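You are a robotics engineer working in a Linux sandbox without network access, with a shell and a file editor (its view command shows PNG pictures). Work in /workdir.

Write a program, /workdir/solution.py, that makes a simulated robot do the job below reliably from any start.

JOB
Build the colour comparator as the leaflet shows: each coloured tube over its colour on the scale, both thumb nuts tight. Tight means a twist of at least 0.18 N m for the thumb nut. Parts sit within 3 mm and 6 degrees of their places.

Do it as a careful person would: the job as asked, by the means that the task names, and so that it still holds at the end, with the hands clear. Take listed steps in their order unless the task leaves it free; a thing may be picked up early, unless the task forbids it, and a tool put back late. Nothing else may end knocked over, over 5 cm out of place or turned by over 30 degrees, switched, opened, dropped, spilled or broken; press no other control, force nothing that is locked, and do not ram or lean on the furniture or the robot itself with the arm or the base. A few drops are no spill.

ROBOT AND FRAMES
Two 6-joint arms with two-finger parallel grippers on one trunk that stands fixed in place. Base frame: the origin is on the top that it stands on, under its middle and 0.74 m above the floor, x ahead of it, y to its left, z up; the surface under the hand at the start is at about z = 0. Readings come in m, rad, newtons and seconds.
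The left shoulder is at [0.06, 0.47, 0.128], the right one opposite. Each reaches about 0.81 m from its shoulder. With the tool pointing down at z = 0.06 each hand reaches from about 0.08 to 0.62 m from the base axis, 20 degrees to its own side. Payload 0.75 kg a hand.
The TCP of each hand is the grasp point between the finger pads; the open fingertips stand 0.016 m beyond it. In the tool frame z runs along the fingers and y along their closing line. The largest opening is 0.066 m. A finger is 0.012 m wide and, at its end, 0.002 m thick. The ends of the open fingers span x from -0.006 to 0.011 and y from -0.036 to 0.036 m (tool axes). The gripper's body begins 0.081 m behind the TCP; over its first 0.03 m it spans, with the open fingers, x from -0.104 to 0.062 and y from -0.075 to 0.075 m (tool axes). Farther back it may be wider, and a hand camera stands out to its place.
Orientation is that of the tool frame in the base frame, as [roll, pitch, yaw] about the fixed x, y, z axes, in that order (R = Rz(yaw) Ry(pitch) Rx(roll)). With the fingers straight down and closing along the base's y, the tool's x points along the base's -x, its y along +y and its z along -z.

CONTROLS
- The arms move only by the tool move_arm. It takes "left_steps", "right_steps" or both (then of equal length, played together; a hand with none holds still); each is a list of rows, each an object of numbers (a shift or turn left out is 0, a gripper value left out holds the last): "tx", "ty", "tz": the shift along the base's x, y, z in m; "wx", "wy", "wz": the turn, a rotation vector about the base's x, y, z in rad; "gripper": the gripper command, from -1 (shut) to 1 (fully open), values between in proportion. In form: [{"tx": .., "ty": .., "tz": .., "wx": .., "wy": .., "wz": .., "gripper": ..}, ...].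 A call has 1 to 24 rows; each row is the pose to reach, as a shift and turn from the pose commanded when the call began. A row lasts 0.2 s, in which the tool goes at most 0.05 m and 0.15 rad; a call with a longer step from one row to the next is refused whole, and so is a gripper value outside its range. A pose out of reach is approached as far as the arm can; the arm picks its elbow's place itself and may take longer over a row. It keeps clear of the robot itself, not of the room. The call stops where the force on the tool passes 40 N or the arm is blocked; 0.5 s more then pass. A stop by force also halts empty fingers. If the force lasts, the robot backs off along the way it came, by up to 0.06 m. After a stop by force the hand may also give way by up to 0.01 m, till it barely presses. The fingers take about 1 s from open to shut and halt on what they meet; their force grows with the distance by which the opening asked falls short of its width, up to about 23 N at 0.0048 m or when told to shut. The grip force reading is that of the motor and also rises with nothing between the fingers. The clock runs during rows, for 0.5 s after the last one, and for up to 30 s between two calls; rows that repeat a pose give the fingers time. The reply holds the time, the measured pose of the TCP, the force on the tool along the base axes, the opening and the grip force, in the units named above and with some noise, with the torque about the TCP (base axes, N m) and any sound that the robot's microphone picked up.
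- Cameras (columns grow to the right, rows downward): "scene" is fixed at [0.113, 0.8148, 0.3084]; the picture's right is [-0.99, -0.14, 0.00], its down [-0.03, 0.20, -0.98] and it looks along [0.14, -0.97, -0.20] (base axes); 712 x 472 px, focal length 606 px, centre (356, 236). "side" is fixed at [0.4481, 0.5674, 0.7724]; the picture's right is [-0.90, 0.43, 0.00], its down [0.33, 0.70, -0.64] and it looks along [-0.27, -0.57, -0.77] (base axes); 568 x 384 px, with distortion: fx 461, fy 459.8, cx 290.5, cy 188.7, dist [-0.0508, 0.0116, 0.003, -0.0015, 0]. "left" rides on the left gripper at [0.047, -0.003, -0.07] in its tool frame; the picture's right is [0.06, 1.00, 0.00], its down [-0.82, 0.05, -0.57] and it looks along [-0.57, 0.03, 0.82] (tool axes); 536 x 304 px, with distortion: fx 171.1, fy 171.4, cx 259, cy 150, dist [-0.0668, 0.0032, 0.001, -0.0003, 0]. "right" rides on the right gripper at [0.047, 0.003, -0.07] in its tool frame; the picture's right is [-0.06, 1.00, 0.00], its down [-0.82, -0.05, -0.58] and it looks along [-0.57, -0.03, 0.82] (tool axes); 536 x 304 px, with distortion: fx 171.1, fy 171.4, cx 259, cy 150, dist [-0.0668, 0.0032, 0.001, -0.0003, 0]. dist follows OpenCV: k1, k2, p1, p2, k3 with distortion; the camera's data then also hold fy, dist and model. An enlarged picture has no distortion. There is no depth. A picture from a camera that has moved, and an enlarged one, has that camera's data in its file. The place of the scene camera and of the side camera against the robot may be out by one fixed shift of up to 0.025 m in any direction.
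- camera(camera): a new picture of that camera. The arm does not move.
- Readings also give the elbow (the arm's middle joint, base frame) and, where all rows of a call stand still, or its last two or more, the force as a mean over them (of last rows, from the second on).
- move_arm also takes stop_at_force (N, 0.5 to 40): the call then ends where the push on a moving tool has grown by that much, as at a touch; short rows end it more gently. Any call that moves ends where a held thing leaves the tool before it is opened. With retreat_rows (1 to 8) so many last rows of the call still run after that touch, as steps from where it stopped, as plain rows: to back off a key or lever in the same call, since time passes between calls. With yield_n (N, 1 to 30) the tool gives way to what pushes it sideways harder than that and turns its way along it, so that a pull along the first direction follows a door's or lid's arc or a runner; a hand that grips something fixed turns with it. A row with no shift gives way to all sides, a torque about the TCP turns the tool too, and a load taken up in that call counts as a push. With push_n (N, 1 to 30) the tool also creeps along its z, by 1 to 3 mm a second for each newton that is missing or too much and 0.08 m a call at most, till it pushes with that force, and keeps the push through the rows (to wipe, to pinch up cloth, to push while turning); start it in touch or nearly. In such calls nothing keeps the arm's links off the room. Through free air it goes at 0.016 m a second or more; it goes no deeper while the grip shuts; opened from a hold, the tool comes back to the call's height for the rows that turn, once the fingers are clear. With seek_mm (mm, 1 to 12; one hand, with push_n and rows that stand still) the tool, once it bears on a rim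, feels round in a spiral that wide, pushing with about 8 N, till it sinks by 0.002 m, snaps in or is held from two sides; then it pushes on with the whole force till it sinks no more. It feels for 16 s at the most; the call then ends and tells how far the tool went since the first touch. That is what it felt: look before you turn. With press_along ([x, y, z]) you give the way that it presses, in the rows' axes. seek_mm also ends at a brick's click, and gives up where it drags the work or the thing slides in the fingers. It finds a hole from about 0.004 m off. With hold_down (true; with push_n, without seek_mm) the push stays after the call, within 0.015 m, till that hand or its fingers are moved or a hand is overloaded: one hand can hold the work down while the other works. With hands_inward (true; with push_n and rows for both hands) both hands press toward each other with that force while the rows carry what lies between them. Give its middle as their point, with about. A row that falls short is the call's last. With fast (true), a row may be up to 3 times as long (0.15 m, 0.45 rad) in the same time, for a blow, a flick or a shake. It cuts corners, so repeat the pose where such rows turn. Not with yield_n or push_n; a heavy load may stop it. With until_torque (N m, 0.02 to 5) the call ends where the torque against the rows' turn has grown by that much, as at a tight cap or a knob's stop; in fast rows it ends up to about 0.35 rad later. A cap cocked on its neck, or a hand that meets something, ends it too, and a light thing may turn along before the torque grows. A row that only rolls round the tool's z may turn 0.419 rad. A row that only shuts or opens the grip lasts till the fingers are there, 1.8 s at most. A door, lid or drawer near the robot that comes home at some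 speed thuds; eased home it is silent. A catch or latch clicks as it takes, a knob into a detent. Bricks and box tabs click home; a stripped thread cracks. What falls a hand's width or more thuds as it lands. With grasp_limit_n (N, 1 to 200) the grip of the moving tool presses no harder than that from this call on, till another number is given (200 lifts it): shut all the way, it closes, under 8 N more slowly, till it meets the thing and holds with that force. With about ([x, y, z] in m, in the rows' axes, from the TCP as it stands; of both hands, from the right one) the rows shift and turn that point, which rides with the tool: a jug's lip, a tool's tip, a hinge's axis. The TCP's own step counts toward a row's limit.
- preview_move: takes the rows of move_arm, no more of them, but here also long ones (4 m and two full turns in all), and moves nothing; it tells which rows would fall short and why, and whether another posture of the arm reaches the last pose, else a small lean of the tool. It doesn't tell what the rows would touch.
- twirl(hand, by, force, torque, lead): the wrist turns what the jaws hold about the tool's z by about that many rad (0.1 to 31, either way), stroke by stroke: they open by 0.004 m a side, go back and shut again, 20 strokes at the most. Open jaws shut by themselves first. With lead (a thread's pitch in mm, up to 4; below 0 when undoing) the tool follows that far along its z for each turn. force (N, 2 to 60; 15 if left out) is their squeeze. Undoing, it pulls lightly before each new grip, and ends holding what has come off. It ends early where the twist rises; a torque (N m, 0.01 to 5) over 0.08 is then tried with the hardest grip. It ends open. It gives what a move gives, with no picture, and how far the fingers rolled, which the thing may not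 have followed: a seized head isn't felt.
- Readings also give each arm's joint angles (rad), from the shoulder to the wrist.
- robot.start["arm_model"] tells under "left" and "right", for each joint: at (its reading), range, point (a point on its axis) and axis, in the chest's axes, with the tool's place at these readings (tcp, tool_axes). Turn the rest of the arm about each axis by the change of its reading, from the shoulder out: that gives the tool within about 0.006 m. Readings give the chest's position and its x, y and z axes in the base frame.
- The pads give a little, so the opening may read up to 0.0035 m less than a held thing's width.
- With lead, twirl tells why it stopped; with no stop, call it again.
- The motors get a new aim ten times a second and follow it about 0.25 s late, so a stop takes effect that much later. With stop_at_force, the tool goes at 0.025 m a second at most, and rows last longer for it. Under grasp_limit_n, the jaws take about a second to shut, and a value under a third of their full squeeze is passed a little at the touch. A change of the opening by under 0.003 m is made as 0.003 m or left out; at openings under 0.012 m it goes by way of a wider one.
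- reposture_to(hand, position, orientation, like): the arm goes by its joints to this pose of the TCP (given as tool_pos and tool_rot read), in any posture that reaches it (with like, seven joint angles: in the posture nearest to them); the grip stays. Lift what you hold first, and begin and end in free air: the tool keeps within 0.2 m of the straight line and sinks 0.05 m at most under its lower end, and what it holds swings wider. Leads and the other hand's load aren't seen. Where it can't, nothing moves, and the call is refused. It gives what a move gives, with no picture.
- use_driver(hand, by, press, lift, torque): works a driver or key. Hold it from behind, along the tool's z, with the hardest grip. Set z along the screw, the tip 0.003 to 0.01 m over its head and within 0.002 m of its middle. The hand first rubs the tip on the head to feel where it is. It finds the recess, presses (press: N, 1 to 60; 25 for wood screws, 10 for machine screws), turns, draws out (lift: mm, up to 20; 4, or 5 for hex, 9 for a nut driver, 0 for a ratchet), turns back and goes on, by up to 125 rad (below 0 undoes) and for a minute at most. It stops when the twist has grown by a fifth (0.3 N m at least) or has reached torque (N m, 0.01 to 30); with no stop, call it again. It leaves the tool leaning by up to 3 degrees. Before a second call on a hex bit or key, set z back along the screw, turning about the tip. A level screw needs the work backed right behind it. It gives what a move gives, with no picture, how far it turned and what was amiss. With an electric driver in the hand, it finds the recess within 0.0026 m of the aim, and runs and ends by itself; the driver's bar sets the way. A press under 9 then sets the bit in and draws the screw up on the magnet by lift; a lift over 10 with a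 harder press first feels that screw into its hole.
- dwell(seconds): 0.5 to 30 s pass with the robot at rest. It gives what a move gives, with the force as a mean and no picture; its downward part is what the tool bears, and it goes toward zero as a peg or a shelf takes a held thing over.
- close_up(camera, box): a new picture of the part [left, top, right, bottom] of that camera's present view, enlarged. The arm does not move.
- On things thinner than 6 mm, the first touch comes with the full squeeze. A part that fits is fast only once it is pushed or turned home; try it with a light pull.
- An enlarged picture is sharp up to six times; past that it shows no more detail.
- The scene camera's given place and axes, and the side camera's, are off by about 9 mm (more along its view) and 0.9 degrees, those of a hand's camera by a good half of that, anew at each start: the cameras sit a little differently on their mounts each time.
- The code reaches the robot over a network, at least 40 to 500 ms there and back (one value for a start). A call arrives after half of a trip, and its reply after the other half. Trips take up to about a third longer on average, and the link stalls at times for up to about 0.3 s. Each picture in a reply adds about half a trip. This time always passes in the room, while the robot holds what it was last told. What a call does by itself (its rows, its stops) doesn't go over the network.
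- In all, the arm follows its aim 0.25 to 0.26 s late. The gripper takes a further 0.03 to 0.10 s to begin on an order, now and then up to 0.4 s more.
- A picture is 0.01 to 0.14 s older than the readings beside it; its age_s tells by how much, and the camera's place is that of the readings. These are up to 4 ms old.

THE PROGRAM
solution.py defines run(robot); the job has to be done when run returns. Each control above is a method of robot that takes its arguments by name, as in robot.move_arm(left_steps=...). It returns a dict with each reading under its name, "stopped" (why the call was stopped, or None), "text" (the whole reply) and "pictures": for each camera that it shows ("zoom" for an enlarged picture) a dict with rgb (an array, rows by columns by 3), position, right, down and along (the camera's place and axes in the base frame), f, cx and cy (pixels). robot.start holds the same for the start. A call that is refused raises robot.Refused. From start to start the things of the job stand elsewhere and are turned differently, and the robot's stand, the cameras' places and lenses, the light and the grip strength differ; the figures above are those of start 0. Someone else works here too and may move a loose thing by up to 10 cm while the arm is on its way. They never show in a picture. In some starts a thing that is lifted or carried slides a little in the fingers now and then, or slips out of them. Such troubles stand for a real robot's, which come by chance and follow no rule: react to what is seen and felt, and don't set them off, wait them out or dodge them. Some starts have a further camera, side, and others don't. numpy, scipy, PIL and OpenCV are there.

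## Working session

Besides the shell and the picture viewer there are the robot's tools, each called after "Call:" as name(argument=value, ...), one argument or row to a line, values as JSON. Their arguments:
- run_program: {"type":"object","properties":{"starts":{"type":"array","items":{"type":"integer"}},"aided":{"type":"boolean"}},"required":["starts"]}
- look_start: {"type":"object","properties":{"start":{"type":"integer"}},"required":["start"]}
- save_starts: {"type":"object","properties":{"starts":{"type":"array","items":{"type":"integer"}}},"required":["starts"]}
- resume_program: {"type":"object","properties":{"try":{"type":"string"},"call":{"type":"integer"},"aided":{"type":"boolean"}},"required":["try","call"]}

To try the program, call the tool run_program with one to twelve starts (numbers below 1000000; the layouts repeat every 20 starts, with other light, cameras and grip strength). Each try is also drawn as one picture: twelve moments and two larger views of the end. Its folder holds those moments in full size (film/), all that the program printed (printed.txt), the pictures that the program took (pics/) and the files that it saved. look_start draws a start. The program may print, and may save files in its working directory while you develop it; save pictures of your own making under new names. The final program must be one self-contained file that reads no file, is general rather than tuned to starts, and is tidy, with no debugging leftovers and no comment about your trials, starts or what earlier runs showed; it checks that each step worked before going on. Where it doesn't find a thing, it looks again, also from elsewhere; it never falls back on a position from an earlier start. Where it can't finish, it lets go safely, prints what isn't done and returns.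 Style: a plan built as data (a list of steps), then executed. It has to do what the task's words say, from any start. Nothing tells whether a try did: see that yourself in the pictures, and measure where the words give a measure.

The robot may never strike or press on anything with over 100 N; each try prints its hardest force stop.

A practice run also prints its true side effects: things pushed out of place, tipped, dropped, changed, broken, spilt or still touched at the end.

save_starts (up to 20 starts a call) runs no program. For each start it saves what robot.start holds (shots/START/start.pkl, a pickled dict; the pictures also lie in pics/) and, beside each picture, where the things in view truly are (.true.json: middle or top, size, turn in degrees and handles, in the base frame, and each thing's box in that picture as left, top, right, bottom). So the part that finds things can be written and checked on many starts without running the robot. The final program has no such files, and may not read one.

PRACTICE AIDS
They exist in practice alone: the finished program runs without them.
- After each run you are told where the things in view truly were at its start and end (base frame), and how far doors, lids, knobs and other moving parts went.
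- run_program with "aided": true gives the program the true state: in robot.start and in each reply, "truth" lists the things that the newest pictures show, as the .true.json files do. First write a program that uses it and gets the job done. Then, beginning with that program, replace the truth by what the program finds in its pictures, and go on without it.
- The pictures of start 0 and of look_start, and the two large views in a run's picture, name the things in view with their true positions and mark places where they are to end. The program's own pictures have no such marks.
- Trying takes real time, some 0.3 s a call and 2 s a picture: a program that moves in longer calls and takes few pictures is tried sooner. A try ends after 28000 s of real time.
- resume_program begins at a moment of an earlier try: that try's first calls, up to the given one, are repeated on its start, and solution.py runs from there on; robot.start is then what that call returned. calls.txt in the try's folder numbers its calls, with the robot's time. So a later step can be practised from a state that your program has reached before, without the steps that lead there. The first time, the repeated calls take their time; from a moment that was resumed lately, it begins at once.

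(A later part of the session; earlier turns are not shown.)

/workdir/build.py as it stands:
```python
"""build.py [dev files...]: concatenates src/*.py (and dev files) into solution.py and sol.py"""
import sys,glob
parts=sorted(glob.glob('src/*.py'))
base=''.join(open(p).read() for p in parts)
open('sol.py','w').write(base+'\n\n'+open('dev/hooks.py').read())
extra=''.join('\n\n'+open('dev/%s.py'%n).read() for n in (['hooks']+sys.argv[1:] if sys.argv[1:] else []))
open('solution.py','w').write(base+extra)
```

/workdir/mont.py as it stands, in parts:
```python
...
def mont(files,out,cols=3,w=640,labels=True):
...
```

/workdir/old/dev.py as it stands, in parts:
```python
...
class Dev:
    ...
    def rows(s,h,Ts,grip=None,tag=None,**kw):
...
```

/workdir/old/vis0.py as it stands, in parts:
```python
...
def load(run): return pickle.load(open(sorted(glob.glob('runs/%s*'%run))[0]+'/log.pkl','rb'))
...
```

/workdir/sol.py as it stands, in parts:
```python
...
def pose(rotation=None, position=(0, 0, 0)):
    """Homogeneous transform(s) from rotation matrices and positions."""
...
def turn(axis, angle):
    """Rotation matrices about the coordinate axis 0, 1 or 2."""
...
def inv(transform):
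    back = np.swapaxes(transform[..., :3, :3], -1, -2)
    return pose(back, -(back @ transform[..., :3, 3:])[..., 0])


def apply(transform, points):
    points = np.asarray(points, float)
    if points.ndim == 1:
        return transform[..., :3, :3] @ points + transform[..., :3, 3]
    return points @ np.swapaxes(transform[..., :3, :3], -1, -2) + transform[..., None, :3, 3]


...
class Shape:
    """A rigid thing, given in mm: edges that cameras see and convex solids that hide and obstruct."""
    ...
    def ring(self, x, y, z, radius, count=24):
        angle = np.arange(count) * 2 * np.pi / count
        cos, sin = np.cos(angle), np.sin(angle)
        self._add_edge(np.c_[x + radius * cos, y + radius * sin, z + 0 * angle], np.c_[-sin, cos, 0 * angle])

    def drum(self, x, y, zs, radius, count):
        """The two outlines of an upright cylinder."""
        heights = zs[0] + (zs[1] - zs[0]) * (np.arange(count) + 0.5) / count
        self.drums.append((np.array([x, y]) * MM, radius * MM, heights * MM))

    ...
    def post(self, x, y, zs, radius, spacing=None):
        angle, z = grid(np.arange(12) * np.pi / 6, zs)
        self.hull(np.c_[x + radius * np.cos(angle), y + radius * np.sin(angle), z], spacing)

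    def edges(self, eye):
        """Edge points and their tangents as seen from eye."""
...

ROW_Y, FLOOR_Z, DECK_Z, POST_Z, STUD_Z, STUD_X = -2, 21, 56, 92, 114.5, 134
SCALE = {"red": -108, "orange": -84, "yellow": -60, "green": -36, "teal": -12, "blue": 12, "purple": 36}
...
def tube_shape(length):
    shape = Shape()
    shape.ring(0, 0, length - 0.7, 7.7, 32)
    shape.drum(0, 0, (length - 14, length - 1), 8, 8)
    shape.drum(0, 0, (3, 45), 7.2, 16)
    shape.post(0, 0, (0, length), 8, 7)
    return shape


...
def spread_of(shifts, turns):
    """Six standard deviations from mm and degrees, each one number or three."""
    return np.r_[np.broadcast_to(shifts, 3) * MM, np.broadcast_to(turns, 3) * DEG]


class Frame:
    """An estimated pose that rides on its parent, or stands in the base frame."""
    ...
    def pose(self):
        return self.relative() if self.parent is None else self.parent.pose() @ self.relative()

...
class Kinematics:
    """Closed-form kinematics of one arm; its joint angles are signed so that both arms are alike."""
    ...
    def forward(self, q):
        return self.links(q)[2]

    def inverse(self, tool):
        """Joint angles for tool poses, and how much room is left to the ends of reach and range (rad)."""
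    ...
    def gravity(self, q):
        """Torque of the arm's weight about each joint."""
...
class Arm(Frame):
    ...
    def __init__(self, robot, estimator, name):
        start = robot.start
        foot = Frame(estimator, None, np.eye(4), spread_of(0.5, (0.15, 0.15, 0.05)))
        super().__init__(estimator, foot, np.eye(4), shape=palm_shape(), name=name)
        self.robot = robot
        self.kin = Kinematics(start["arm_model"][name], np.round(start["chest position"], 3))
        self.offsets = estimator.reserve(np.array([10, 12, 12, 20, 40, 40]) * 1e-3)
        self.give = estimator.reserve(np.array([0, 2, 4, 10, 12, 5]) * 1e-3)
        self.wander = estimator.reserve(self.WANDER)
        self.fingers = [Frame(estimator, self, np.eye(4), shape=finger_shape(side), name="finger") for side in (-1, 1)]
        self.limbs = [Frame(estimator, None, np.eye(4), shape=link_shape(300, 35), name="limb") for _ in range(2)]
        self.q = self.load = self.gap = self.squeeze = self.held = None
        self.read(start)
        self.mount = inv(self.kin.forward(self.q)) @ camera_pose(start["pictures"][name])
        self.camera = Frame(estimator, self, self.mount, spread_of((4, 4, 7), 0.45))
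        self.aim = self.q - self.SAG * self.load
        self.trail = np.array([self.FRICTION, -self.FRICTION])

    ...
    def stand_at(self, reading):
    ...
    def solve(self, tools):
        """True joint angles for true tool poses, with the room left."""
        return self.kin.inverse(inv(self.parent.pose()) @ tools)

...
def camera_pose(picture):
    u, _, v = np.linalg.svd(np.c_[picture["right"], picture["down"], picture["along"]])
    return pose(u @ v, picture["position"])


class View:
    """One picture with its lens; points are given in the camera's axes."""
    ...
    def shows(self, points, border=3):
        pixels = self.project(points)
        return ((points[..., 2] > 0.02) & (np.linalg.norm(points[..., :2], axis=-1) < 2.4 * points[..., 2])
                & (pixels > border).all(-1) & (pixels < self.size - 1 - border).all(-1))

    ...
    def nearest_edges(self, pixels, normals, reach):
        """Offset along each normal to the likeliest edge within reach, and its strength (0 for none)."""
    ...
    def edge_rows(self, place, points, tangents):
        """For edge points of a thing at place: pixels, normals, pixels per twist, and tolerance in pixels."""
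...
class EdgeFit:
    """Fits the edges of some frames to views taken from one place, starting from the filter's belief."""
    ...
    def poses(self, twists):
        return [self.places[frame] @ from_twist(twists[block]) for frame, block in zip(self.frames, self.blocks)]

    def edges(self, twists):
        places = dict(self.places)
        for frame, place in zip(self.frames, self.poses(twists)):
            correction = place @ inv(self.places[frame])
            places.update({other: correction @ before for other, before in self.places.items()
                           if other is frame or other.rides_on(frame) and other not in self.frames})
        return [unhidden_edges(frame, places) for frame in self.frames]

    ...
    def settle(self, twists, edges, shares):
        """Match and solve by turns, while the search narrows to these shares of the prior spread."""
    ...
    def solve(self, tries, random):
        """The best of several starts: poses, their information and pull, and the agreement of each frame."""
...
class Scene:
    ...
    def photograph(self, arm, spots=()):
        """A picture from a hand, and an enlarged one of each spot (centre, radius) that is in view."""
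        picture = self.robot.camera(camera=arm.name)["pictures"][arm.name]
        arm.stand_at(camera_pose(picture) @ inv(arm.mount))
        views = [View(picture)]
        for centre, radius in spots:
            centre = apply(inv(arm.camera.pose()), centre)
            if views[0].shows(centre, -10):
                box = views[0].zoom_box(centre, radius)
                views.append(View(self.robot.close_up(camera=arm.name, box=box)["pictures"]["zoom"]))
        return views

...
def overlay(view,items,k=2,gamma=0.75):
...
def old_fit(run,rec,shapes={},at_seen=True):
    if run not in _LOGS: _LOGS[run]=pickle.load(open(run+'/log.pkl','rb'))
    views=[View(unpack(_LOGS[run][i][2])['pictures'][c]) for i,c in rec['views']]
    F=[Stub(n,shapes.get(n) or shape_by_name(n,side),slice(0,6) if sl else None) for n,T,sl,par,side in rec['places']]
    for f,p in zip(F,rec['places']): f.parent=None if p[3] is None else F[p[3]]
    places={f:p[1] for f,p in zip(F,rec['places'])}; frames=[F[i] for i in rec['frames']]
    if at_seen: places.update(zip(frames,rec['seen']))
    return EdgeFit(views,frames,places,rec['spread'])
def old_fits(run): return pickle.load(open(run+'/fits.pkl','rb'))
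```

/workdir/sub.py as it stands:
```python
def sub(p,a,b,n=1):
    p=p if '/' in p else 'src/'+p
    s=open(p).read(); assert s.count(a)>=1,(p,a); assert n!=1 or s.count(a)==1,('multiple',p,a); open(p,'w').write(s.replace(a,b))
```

View /workdir/v/a.png

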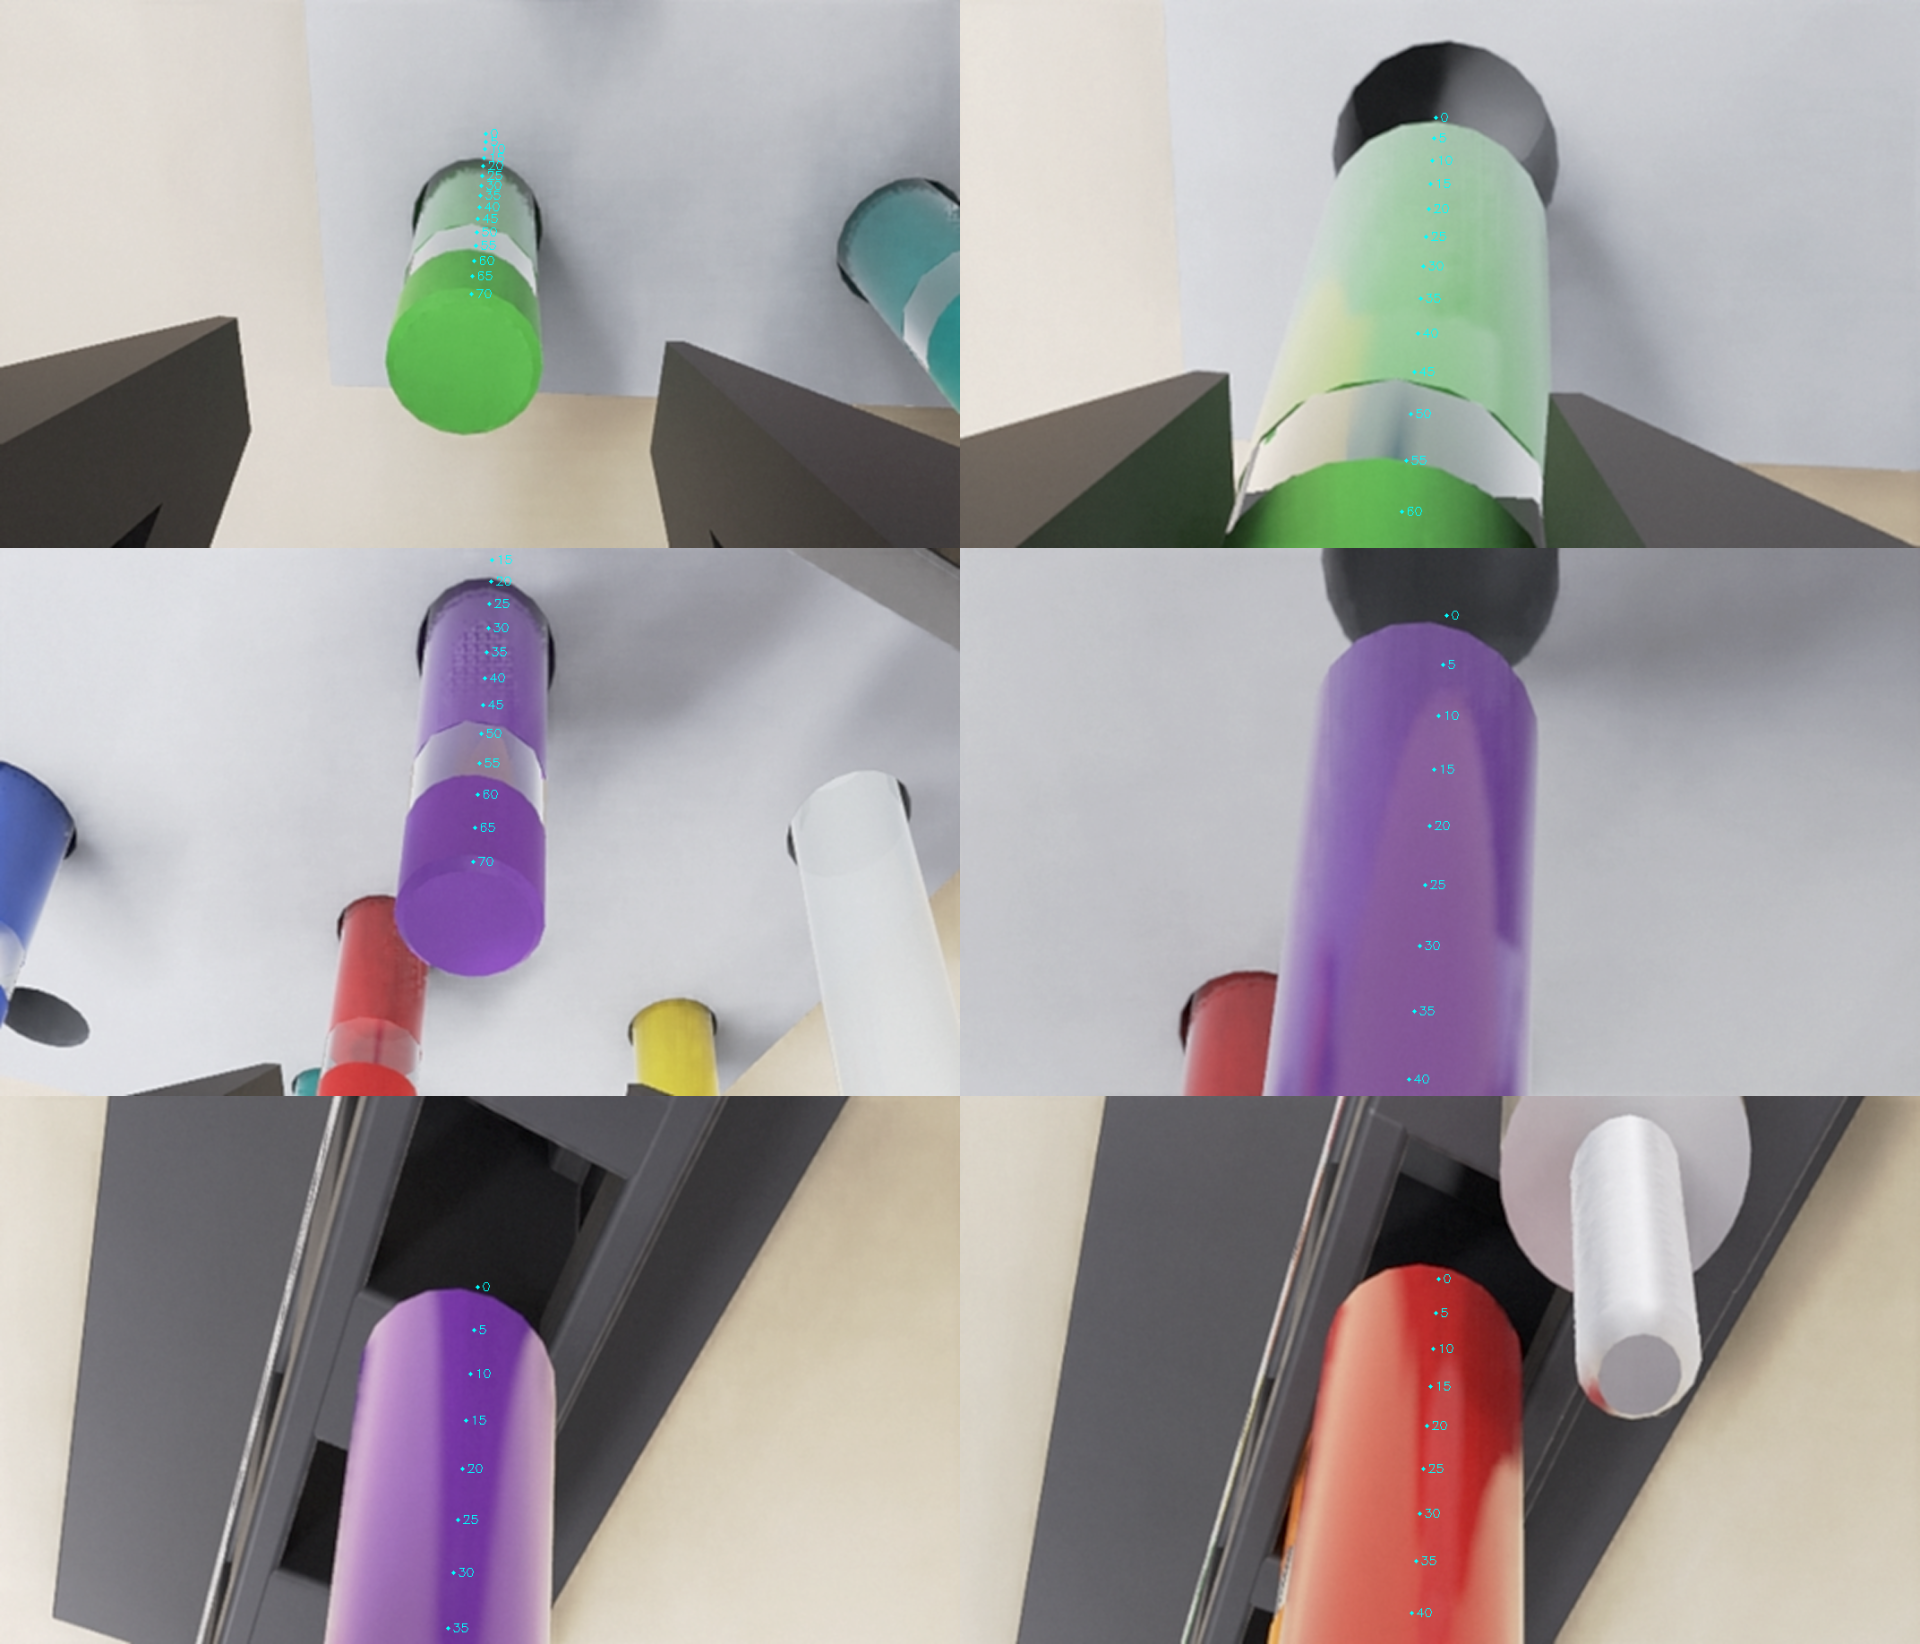

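```bash
cd /workdir && python3 - <<'EOF'
from sub import sub
sub('b_things.py','''    shape.ring(0, 0, length - 0.7, 7.7, 32)
    shape.drum(0, 0, (length - 14, length - 1), 8, 8)
    shape.drum(0, 0, (3, 45), 7.2, 16)
    shape.post(0, 0, (0, length), 8, 7)
''','''    for z, radius in ((1, 7.9), (length - 12, 7.9), (length - 1, 7.9), (length, 6.9)):
        shape.ring(0, 0, z, radius, 32)
    shape.drum(0, 0, (2, length - 1), 7.9, 20)
    shape.post(0, 0, (0, length - 0.8), 8.1, 7)
''')
sub('b_things.py','STUD_X = -2, 21,','STUD_X = -2, 22,')
sub('f_scene.py','''        picture = self.robot.camera(camera=arm.name)["pictures"][arm.name]
        arm.stand_at(camera_pose(picture) @ inv(arm.mount))
        views = [View(picture)]
''','''        views = [View(self.robot.camera(camera=arm.name)["pictures"][arm.name])]
''')
sub('d_arm.py','''        self.mount = inv(self.kin.forward(self.q)) @ camera_pose(start["pictures"][name])
        self.camera = Frame(estimator, self, self.mount, spread_of''','''        mount = inv(self.kin.forward(self.q)) @ camera_pose(start["pictures"][name])
        self.camera = Frame(estimator, self, mount, spread_of''')
EOF
cat > dev/bundle.py <<'EOF'
import sys; sys.path.insert(0,'.')
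from sol import *
def bundle(items,mk,g,fixed=(),iters=4,minag=0.5,sd0=1.0,zoom_only=False):
    """items: (run,rec,name). Pose of each item is free within its prior spread."""
    keys=[k for k in g if k not in fixed]; g0=dict(g); G=lambda g:type('G',(),g)
    for it in range(iters):
        sh=mk(G(g)); dsh=[mk(G({**g,k:g[k]+0.01})) for k in keys]; A=np.eye(len(keys))/sd0**2; b=np.array([g0[k]-g[k] for k in keys])/sd0**2; res=[]; ags=[]
        for run,rec,name in items:
            E=old_fit(run,rec,{name:sh}); k=[f.name for f in E.frames].index(name); f=E.frames[k]
            S=E.spread[E.blocks[k],E.blocks[k]]+np.diag(spread_of(0.4,0.25)**2); E=EdgeFit(E.views,[f],E.places,S)
            tw,_,_,ag=E.settle(np.zeros(6),E.edges(np.zeros(6)),(1,0.6,0.3,0.1,0,0)); ags.append(ag[0,0])
            if ag[0,0]<minag: continue
            T=E.poses(tw)[0]; eye=inv(T)[:3,3]; P,D=sh.edges(eye); Pv,_=E.edges(tw)[0]; vis=(np.abs(P[:,None]-Pv[None]).sum(2)<1e-9).any(1)
            dP=np.array([(s.edges(eye)[0]-P)[vis]/0.01 for s in dsh]); P,D=P[vis],D[vis]; Js=[];Jg=[];R=[];W=[]
            for v in E.views[1 if zoom_only and len(E.views)>1 else 0:]:
                ins=v.shows(apply(T,P)); px,n,rows,tol=v.edge_rows(T,P,D)
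                if not len(px): continue
                off,st=v.nearest_edges(px,n,3*tol); Js.append(rows/tol[:,None]); Jg.append((dP[:,ins]*rows[:,:3]).sum(2).T/tol[:,None]); R.append(off/tol); W.append(st/(1+(off/tol/1.0)**2))
            Js,Jg,R,W=map(np.concatenate,(Js,Jg,R,W)); Si=np.linalg.inv(S); Hp=np.linalg.inv(Js.T*W@Js+Si); Hc=Jg.T*W@Js
            A+=Jg.T*W@Jg-Hc@Hp@Hc.T; b+=Jg.T@(W*R)-Hc@Hp@(Js.T@(W*R)-Si@tw); res.append(np.abs(R[W>0]))
        x=np.linalg.solve(A,b); sd=np.sqrt(np.diag(np.linalg.inv(A)))
        for k,d in zip(keys,x): g[k]+=d
    print('median',np.median(np.concatenate(res)).round(2),'ag',np.array(ags)); print(', '.join('%s=%.2f(%.2f)'%(k,g[k],s) for k,s in zip(keys,sd)))
    return g
def items_of(runs,test,zoom=True):
    out=[]
    for run in runs:
        last=None
        for rec in old_fits(run):
            if rec['call']==last or zoom and len(rec['views'])<2: continue
            last=rec['call']
            out+=[(run,rec,rec['places'][i][0]) for i in rec['frames'] if test(rec['places'][i][0])][:1]
    return out
def show(run,rec,name,sh,views=None):
    E=old_fit(run,rec,{name:sh} if sh else {}); tw=np.zeros(6*len(E.frames)); E.spread=E.spread+np.diag(np.tile(spread_of(.3,.2),len(E.frames))**2)
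    tw,_,_,ag=E.settle(tw,E.edges(tw),(1,0.6,0.3,0.1,0,0)); return [overlay(v,list(zip(E.poses(tw),E.edges(tw))),k=2) for v in (E.views if views is None else [E.views[i] for i in views])]
EOF
python3 build.py aided x1; cat > t5.py <<'EOF'
import sys; sys.path.insert(0,'dev')
from bundle import *
from mont import mont
def mk(G,L=70):
    s=Shape()
    for z,r in((G.z0,G.r),(G.zc,G.r),(G.z1,G.r),(L,G.rt),(G.zl,G.r)): s.ring(0,0,z,r,32)
    s.drum(0,0,(2,L-1),G.r,20); s.post(0,0,(0,L-.8),8.1,7); return s
I=items_of(['runs/010_start9'],lambda n:n in SCALE)
g=bundle(I,mk,dict(z0=1,r=7.9,zc=58,z1=69,rt=6.9,zl=48),zoom_only=True)
sh=mk(type('G',(),g)); mont(sum([show(*I[i],sh,[1,-1] if len(I[i][1]['views'])>2 else [1]) for i in(0,1,14,20)],[])[:6],'v/a.png',2,960)
EOF
python3 t5.py
```

```text
median 0.2 ag [0.82 0.83 0.93 0.92 0.9  0.83 0.82 0.85 0.97 0.93 0.91 0.79 0.81 0.81 0.83 0.6  0.83 0.85 0.8  0.84 0.45 0.49 0.42 0.82]
z0=2.01(0.32), r=7.92(0.02), zc=56.85(0.07), z1=68.86(0.04), rt=7.02(0.03), zl=48.06(0.09)
```

View /workdir/v/a.png

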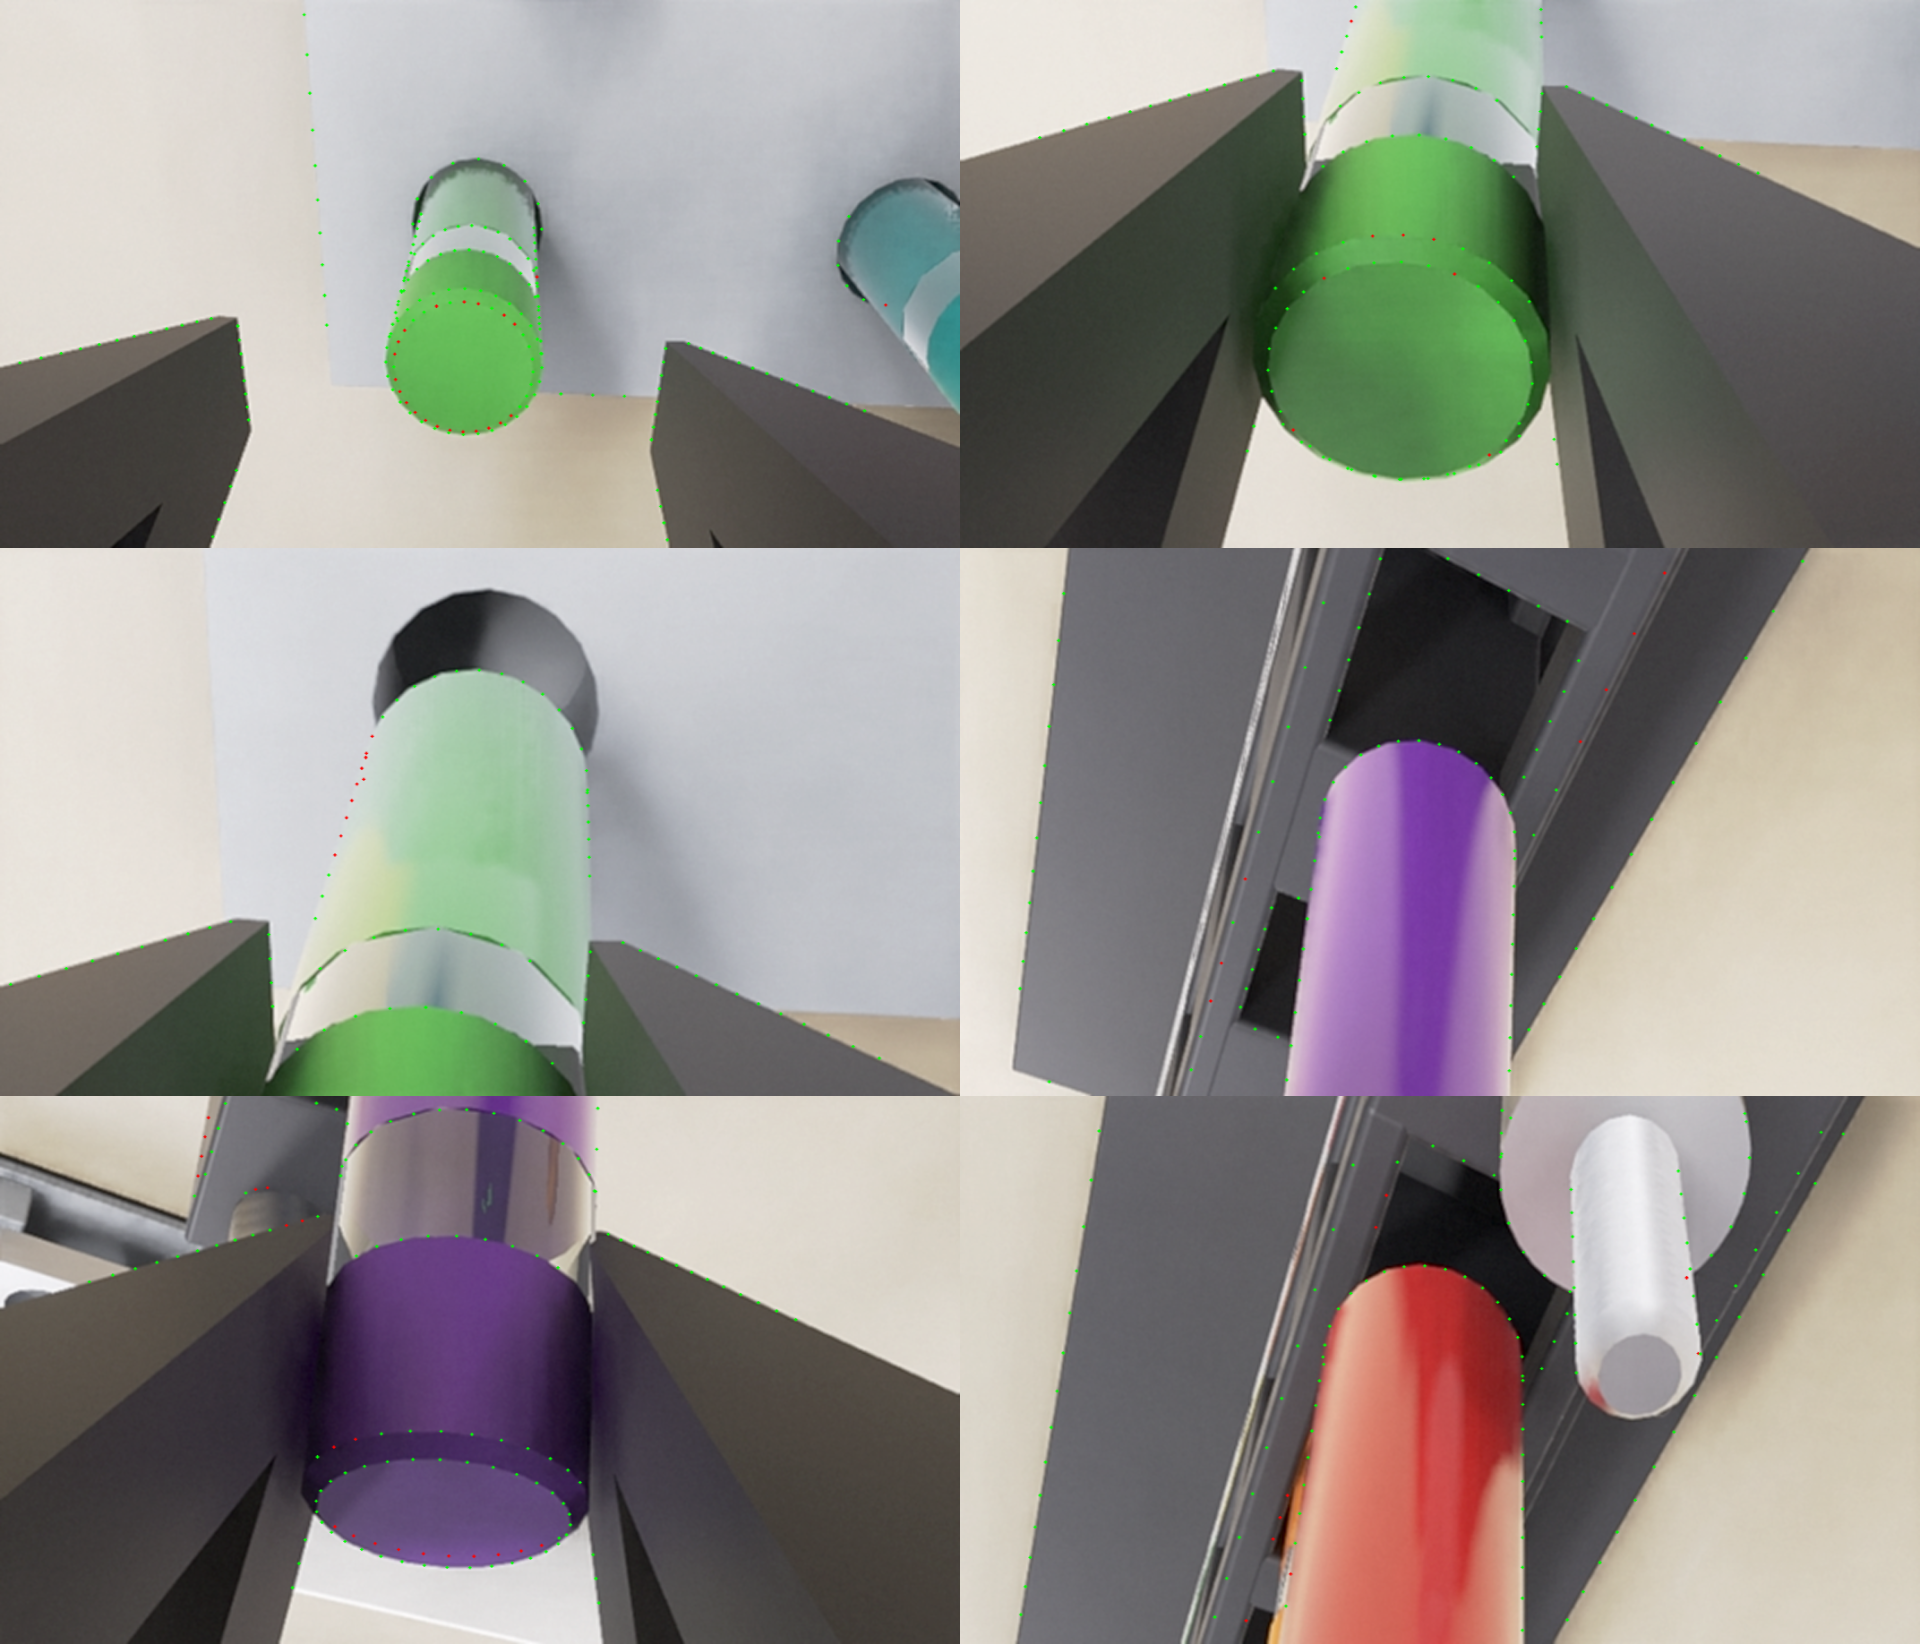

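```bash
cd /workdir && cat > dev/servo.py <<'EOF'
import sys; sys.path.insert(0,'.')
from sol import *
def rd(r,h):
    a,b,c=r[h+'_tool_rot']; return pose(turn(2,c)@turn(1,b)@turn(0,a),r[h+'_tool_pos'])
def moves(run,h):
    L=pickle.load(open(run+'/log.pkl','rb')); kin=Kinematics(L[0][2]['arm_model'][h],np.array([0,0,.128])); C=None; out=[]; q=None
    for i,(name,k,r) in enumerate(L[1:]):
        if name=='reposture_to' and k['hand']==h:
            a,b,c=k['orientation']; C=pose(turn(2,c)@turn(1,b)@turn(0,a),k['position'])
        elif name=='move_arm' and h+'_steps' in k and C is not None:
            Ts=[pose(cv2.Rodrigues(np.array([w['wx'],w['wy'],w['wz']]))[0]@C[:3,:3],C[:3,3]+[w['tx'],w['ty'],w['tz']]) for w in k[h+'_steps']]
            A=kin.inverse(np.array([C]+Ts))[0]; C=Ts[-1]; q1=kin.inverse(rd(r,h))[0]
            out.append(dict(i=i+1,A=A,q0=q,q1=q1,load=kin.gravity(q1),grip='gripper' in k[h+'_steps'][0],opt=len(k)>1))
        if h+'_tool_pos' in r: q=kin.inverse(rd(r,h))[0]
    return out
if __name__=='__main__':
    np.set_printoptions(precision=0,suppress=True,linewidth=200,formatter={'float':lambda x:'%5.0f'%x})
    for m in moves(sys.argv[1],sys.argv[2])[int(sys.argv[3]):int(sys.argv[4])]:
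        print('%3d n%2d'%(m['i'],len(m['A'])-1),'G' if m['grip'] else ' ','dA',(m['A'][-1]-m['A'][0])*1e3,'dq',(m['q1']-m['q0'])*1e3,'trail',(m['q1']-m['A'][-1]-2.4e-3*m['load'])*1e3)
EOF
python3 dev/servo.py runs/010_start9 left 8 62
```

```text
 28 n 2 G dA [    0     0     0     0     0     0] dq [    1     2     0    -0     1     1] trail [    1   -11     7    -0    -6     1]
 29 n24   dA [-1453  -343  -140   690  -391 -2639] dq [-1454  -341  -152   690  -380 -2636] trail [    0    -8    -8     0     3     4]
 30 n 1   dA [    0     0     0     0     0     0] dq [    0    -0     1     0    -1     0] trail [    0    -8    -7     0     2     4]
 33 n 7   dA [   -1    65    71    -7  -146   -11] dq [   -0    67    69    -4  -143   -14] trail [    1    -7    -8     4     4     0]
 34 n 2   dA [   -2   -22     1     6     0     5] dq [   -3    -5     5     3    -4     1] trail [   -0    11    -4     1     0    -3]
 35 n 2 G dA [    0     0     0     0     0     0] dq [   -2    -3    -1     2     1    -5] trail [   -2     7    -5     3     2    -8]
 36 n 6   dA [    0   -68   -90     0   151     0] dq [    0   -62   -79    -0   147     2] trail [   -2    14     5     3    -2    -6]
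 40 n10   dA [  138   701 -1064     0   370   -80] dq [  139   688 -1066    -3   374   -69] trail [   -1    -9     2     0     1     5]
 44 n 2   dA [   -0   -22    28     9   -23     6] dq [    1     0     8     7   -12     1] trail [    0    14   -17    -1    13    -1]
 45 n 2   dA [   -4    -0    12     0   -13    -6] dq [   -1    -1    12    -0   -16    -3] trail [    4    14   -17    -1     9     2]
 46 n 2   dA [    0     1    11     0   -10     6] dq [   -2    -1    23     0   -18     4] trail [    2    11    -6    -1     1     0]
 47 n 2   dA [    0    -0   -19     0    11    -6] dq [    0    -0   -13    -0    10    -1] trail [    2    11    -0    -1    -0     5]
 50 n10   dA [    3    24    41    -0   -38     0] dq [    1     3    39     0   -38    -5] trail [   -0   -10    -3    -1    -0     1]
 53 n 6   dA [   -0    16    68    -5   -84     4] dq [    2    15    60    -3   -77    -1] trail [    2   -10   -11     1     7    -5]
 54 n 3   dA [   -2     4    11     5   -14    -1] dq [   -0     1     4     2    -6     3] trail [    3   -13   -18    -3    15    -1]
 55 n 2 G dA [    0     0     0     0     0     0] dq [    0     5     2     0    -5     2] trail [    3    -7   -15    -3    11     2]
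 56 n 7   dA [    0   -39  -101     0   116     0] dq [   -3   -15   -77     3   100    -4] trail [    1    17     9     0    -6    -2]
 60 n 2 G dA [    0     0     0     0     0     0] dq [    0     0     0     0     0     0] trail [   -0     0    -1    -0     1    -0]
 61 n14   dA [ -119 -1008  1322   -13  -275    97] dq [ -119 -1028  1313   -13  -271    94] trail [   -1    -5    -9     0     5    -3]
 64 n 7   dA [    3    70    96     0  -174    -1] dq [    7    74    94    -2  -173     9] trail [    3    -1   -11    -1     7     8]
 65 n 2   dA [   -2   -19     1     3    -0    -6] dq [   -1   -13     5     4    -6    -9] trail [    4     5    -7    -0     1     5]
 66 n 2 G dA [    0     0     0     0     0     0] dq [    0    -0     1    -2    -0     3] trail [    5     5    -6    -2     1     8]
 67 n 6   dA [   -0   -79  -104     0   172     0] dq [   -3   -76   -90     2   166    -5] trail [    1     8     8    -1    -6     2]
 71 n13   dA [  151   873 -1086     6   231   -60] dq [  152   866 -1102     4   242   -56] trail [    2   -11    -8    -3     5     6]
 75 n 2   dA [   -1     4     5    -0    -6     5] dq [   -0     3     5     0    -8    -0] trail [    3   -12    -9    -3     4     1]
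 76 n 2   dA [   -1     3     7     1    -8     0] dq [   -0     3     9     0   -12    -0] trail [    4   -13    -7    -3     1     0]
 77 n 2   dA [    0     3     6    -0    -8     0] dq [    0     1    11     0   -12    -0] trail [    4   -15    -2    -3    -4     0]
 78 n 2   dA [    0     2   -12    -0     6     0] dq [   -1     4    -1     0     5    -1] trail [    3   -13     9    -3    -5    -1]
 81 n 7   dA [    1     7    30    -4   -31     1] dq [   -1     9    13     2   -21    -3] trail [    0   -10    -8     4     6    -5]
 84 n 6   dA [    1    24    58    -1   -82     1] dq [    2    25    55    -4   -80     1] trail [    2   -10   -10     1     7    -5]
 85 n 3   dA [   -1     4     9     3   -14    -0] dq [   -1    -1     3     2    -4     3] trail [    3   -15   -16    -0    17    -2]
 86 n 2 G dA [    0     0     0     0     0     0] dq [   -0     7     6     0   -11     3] trail [    3    -8   -10    -0     7     1]
 87 n 7   dA [   -0   -48   -87     0   111     0] dq [   -2   -22   -75     2   107    -4] trail [    1    17     1     2     3    -4]
 91 n 2 G dA [    0     0     0     0     0     0] dq [    0     0    -0     0     0     0] trail [    0    -0    -0    -0    -0     0]
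 92 n16   dA [  125 -1197  1350    15  -659   -25] dq [  132 -1213  1343     4  -657   -10] trail [    7    -1    -8   -11     1    15]
 95 n 8   dA [   -8    83   118    18  -213   -27] dq [  -15    82   118    31  -210   -48] trail [   -1    -2    -8     2     3    -5]
 96 n 2   dA [    0   -18     0    -7    -0     7] dq [   -3   -10     0    -9     0    11] trail [   -3     6    -8    -0     4    -2]
 97 n 2 G dA [    0     0     0     0     0     0] dq [   -1     0     2     7    -5    -8] trail [   -5     6    -6     7    -1    -9]
 98 n 7   dA [    0   -96  -120    -4   205     2] dq [    5   -99  -106   -12   208    11] trail [    1     4     7    -1     1    -1]
102 n19   dA [ -196  1260 -1357    15    90   -59] dq [ -196  1262 -1370    16    87   -59] trail [    1   -12    -7     1    -1    -1]
106 n 2   dA [    0     1    11    -9    -8     7] dq [   -1     0    17    -8   -13     7] trail [    1   -13    -0     1    -6    -1]
107 n 2   dA [    1     4     0     4    -6     0] dq [    0     5    -0    -1    -0     2] trail [   -0   -12    -0    -3     0     1]
108 n 2   dA [    0     3    10     0    -9    -3] dq [   -0     6     4     1    -3     0] trail [   -0    -9    -6    -2     6     5]
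109 n 3   dA [    0   -19     0     0    -3    -0] dq [   -0    -0     2     4    -8    -8] trail [   -1     9    -5     2     1    -4]
112 n 8   dA [    1    25    19    -4   -25     3] dq [    3     4    13     4   -22    -2] trail [    2   -12   -10     9     3    -8]
115 n 7   dA [   -0    29    50     1   -78    -4] dq [    3    29    48    -2   -76     2] trail [    4   -11   -12     6     6    -2]
116 n 6   dA [    2     6     8     2   -14    -1] dq [   -0     5     9     3   -16    -4] trail [    3   -12   -10     7     3    -6]
117 n 2 G dA [    0     0     0     0     0     0] dq [    0    -0     3   -14    -1    14] trail [    3   -12    -7    -7     2     8]
118 n 7   dA [   -0   -57   -73   -11   103    12] dq [   -2   -26   -61     0    99     2] trail [    2    19     5     4    -2    -1]
122 n 2 G dA [    0     0     0     0     0     0] dq [   -0    -1     1     0    -3    -0] trail [    0    -1     0    -1     0     1]
123 n16   dA [   58  -911  1097   127    54  -329] dq [   58  -930  1089   124    58  -328] trail [    1    -7    -8    -4     4     2]
126 n 7   dA [   -4    82    94    42  -182   -54] dq [    0    89    91    36  -180   -47] trail [    5    -1   -10   -11     6     9]
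127 n 2   dA [    0   -17     1     3    -1    -2] dq [   -5    -8     6    14    -6   -15] trail [   -0     8    -5    -0     1    -5]
128 n 2 G dA [    0     0     0     0     0     0] dq [    0     0    -1    -5    -1    11] trail [    0     8    -6    -5    -0     6]
```

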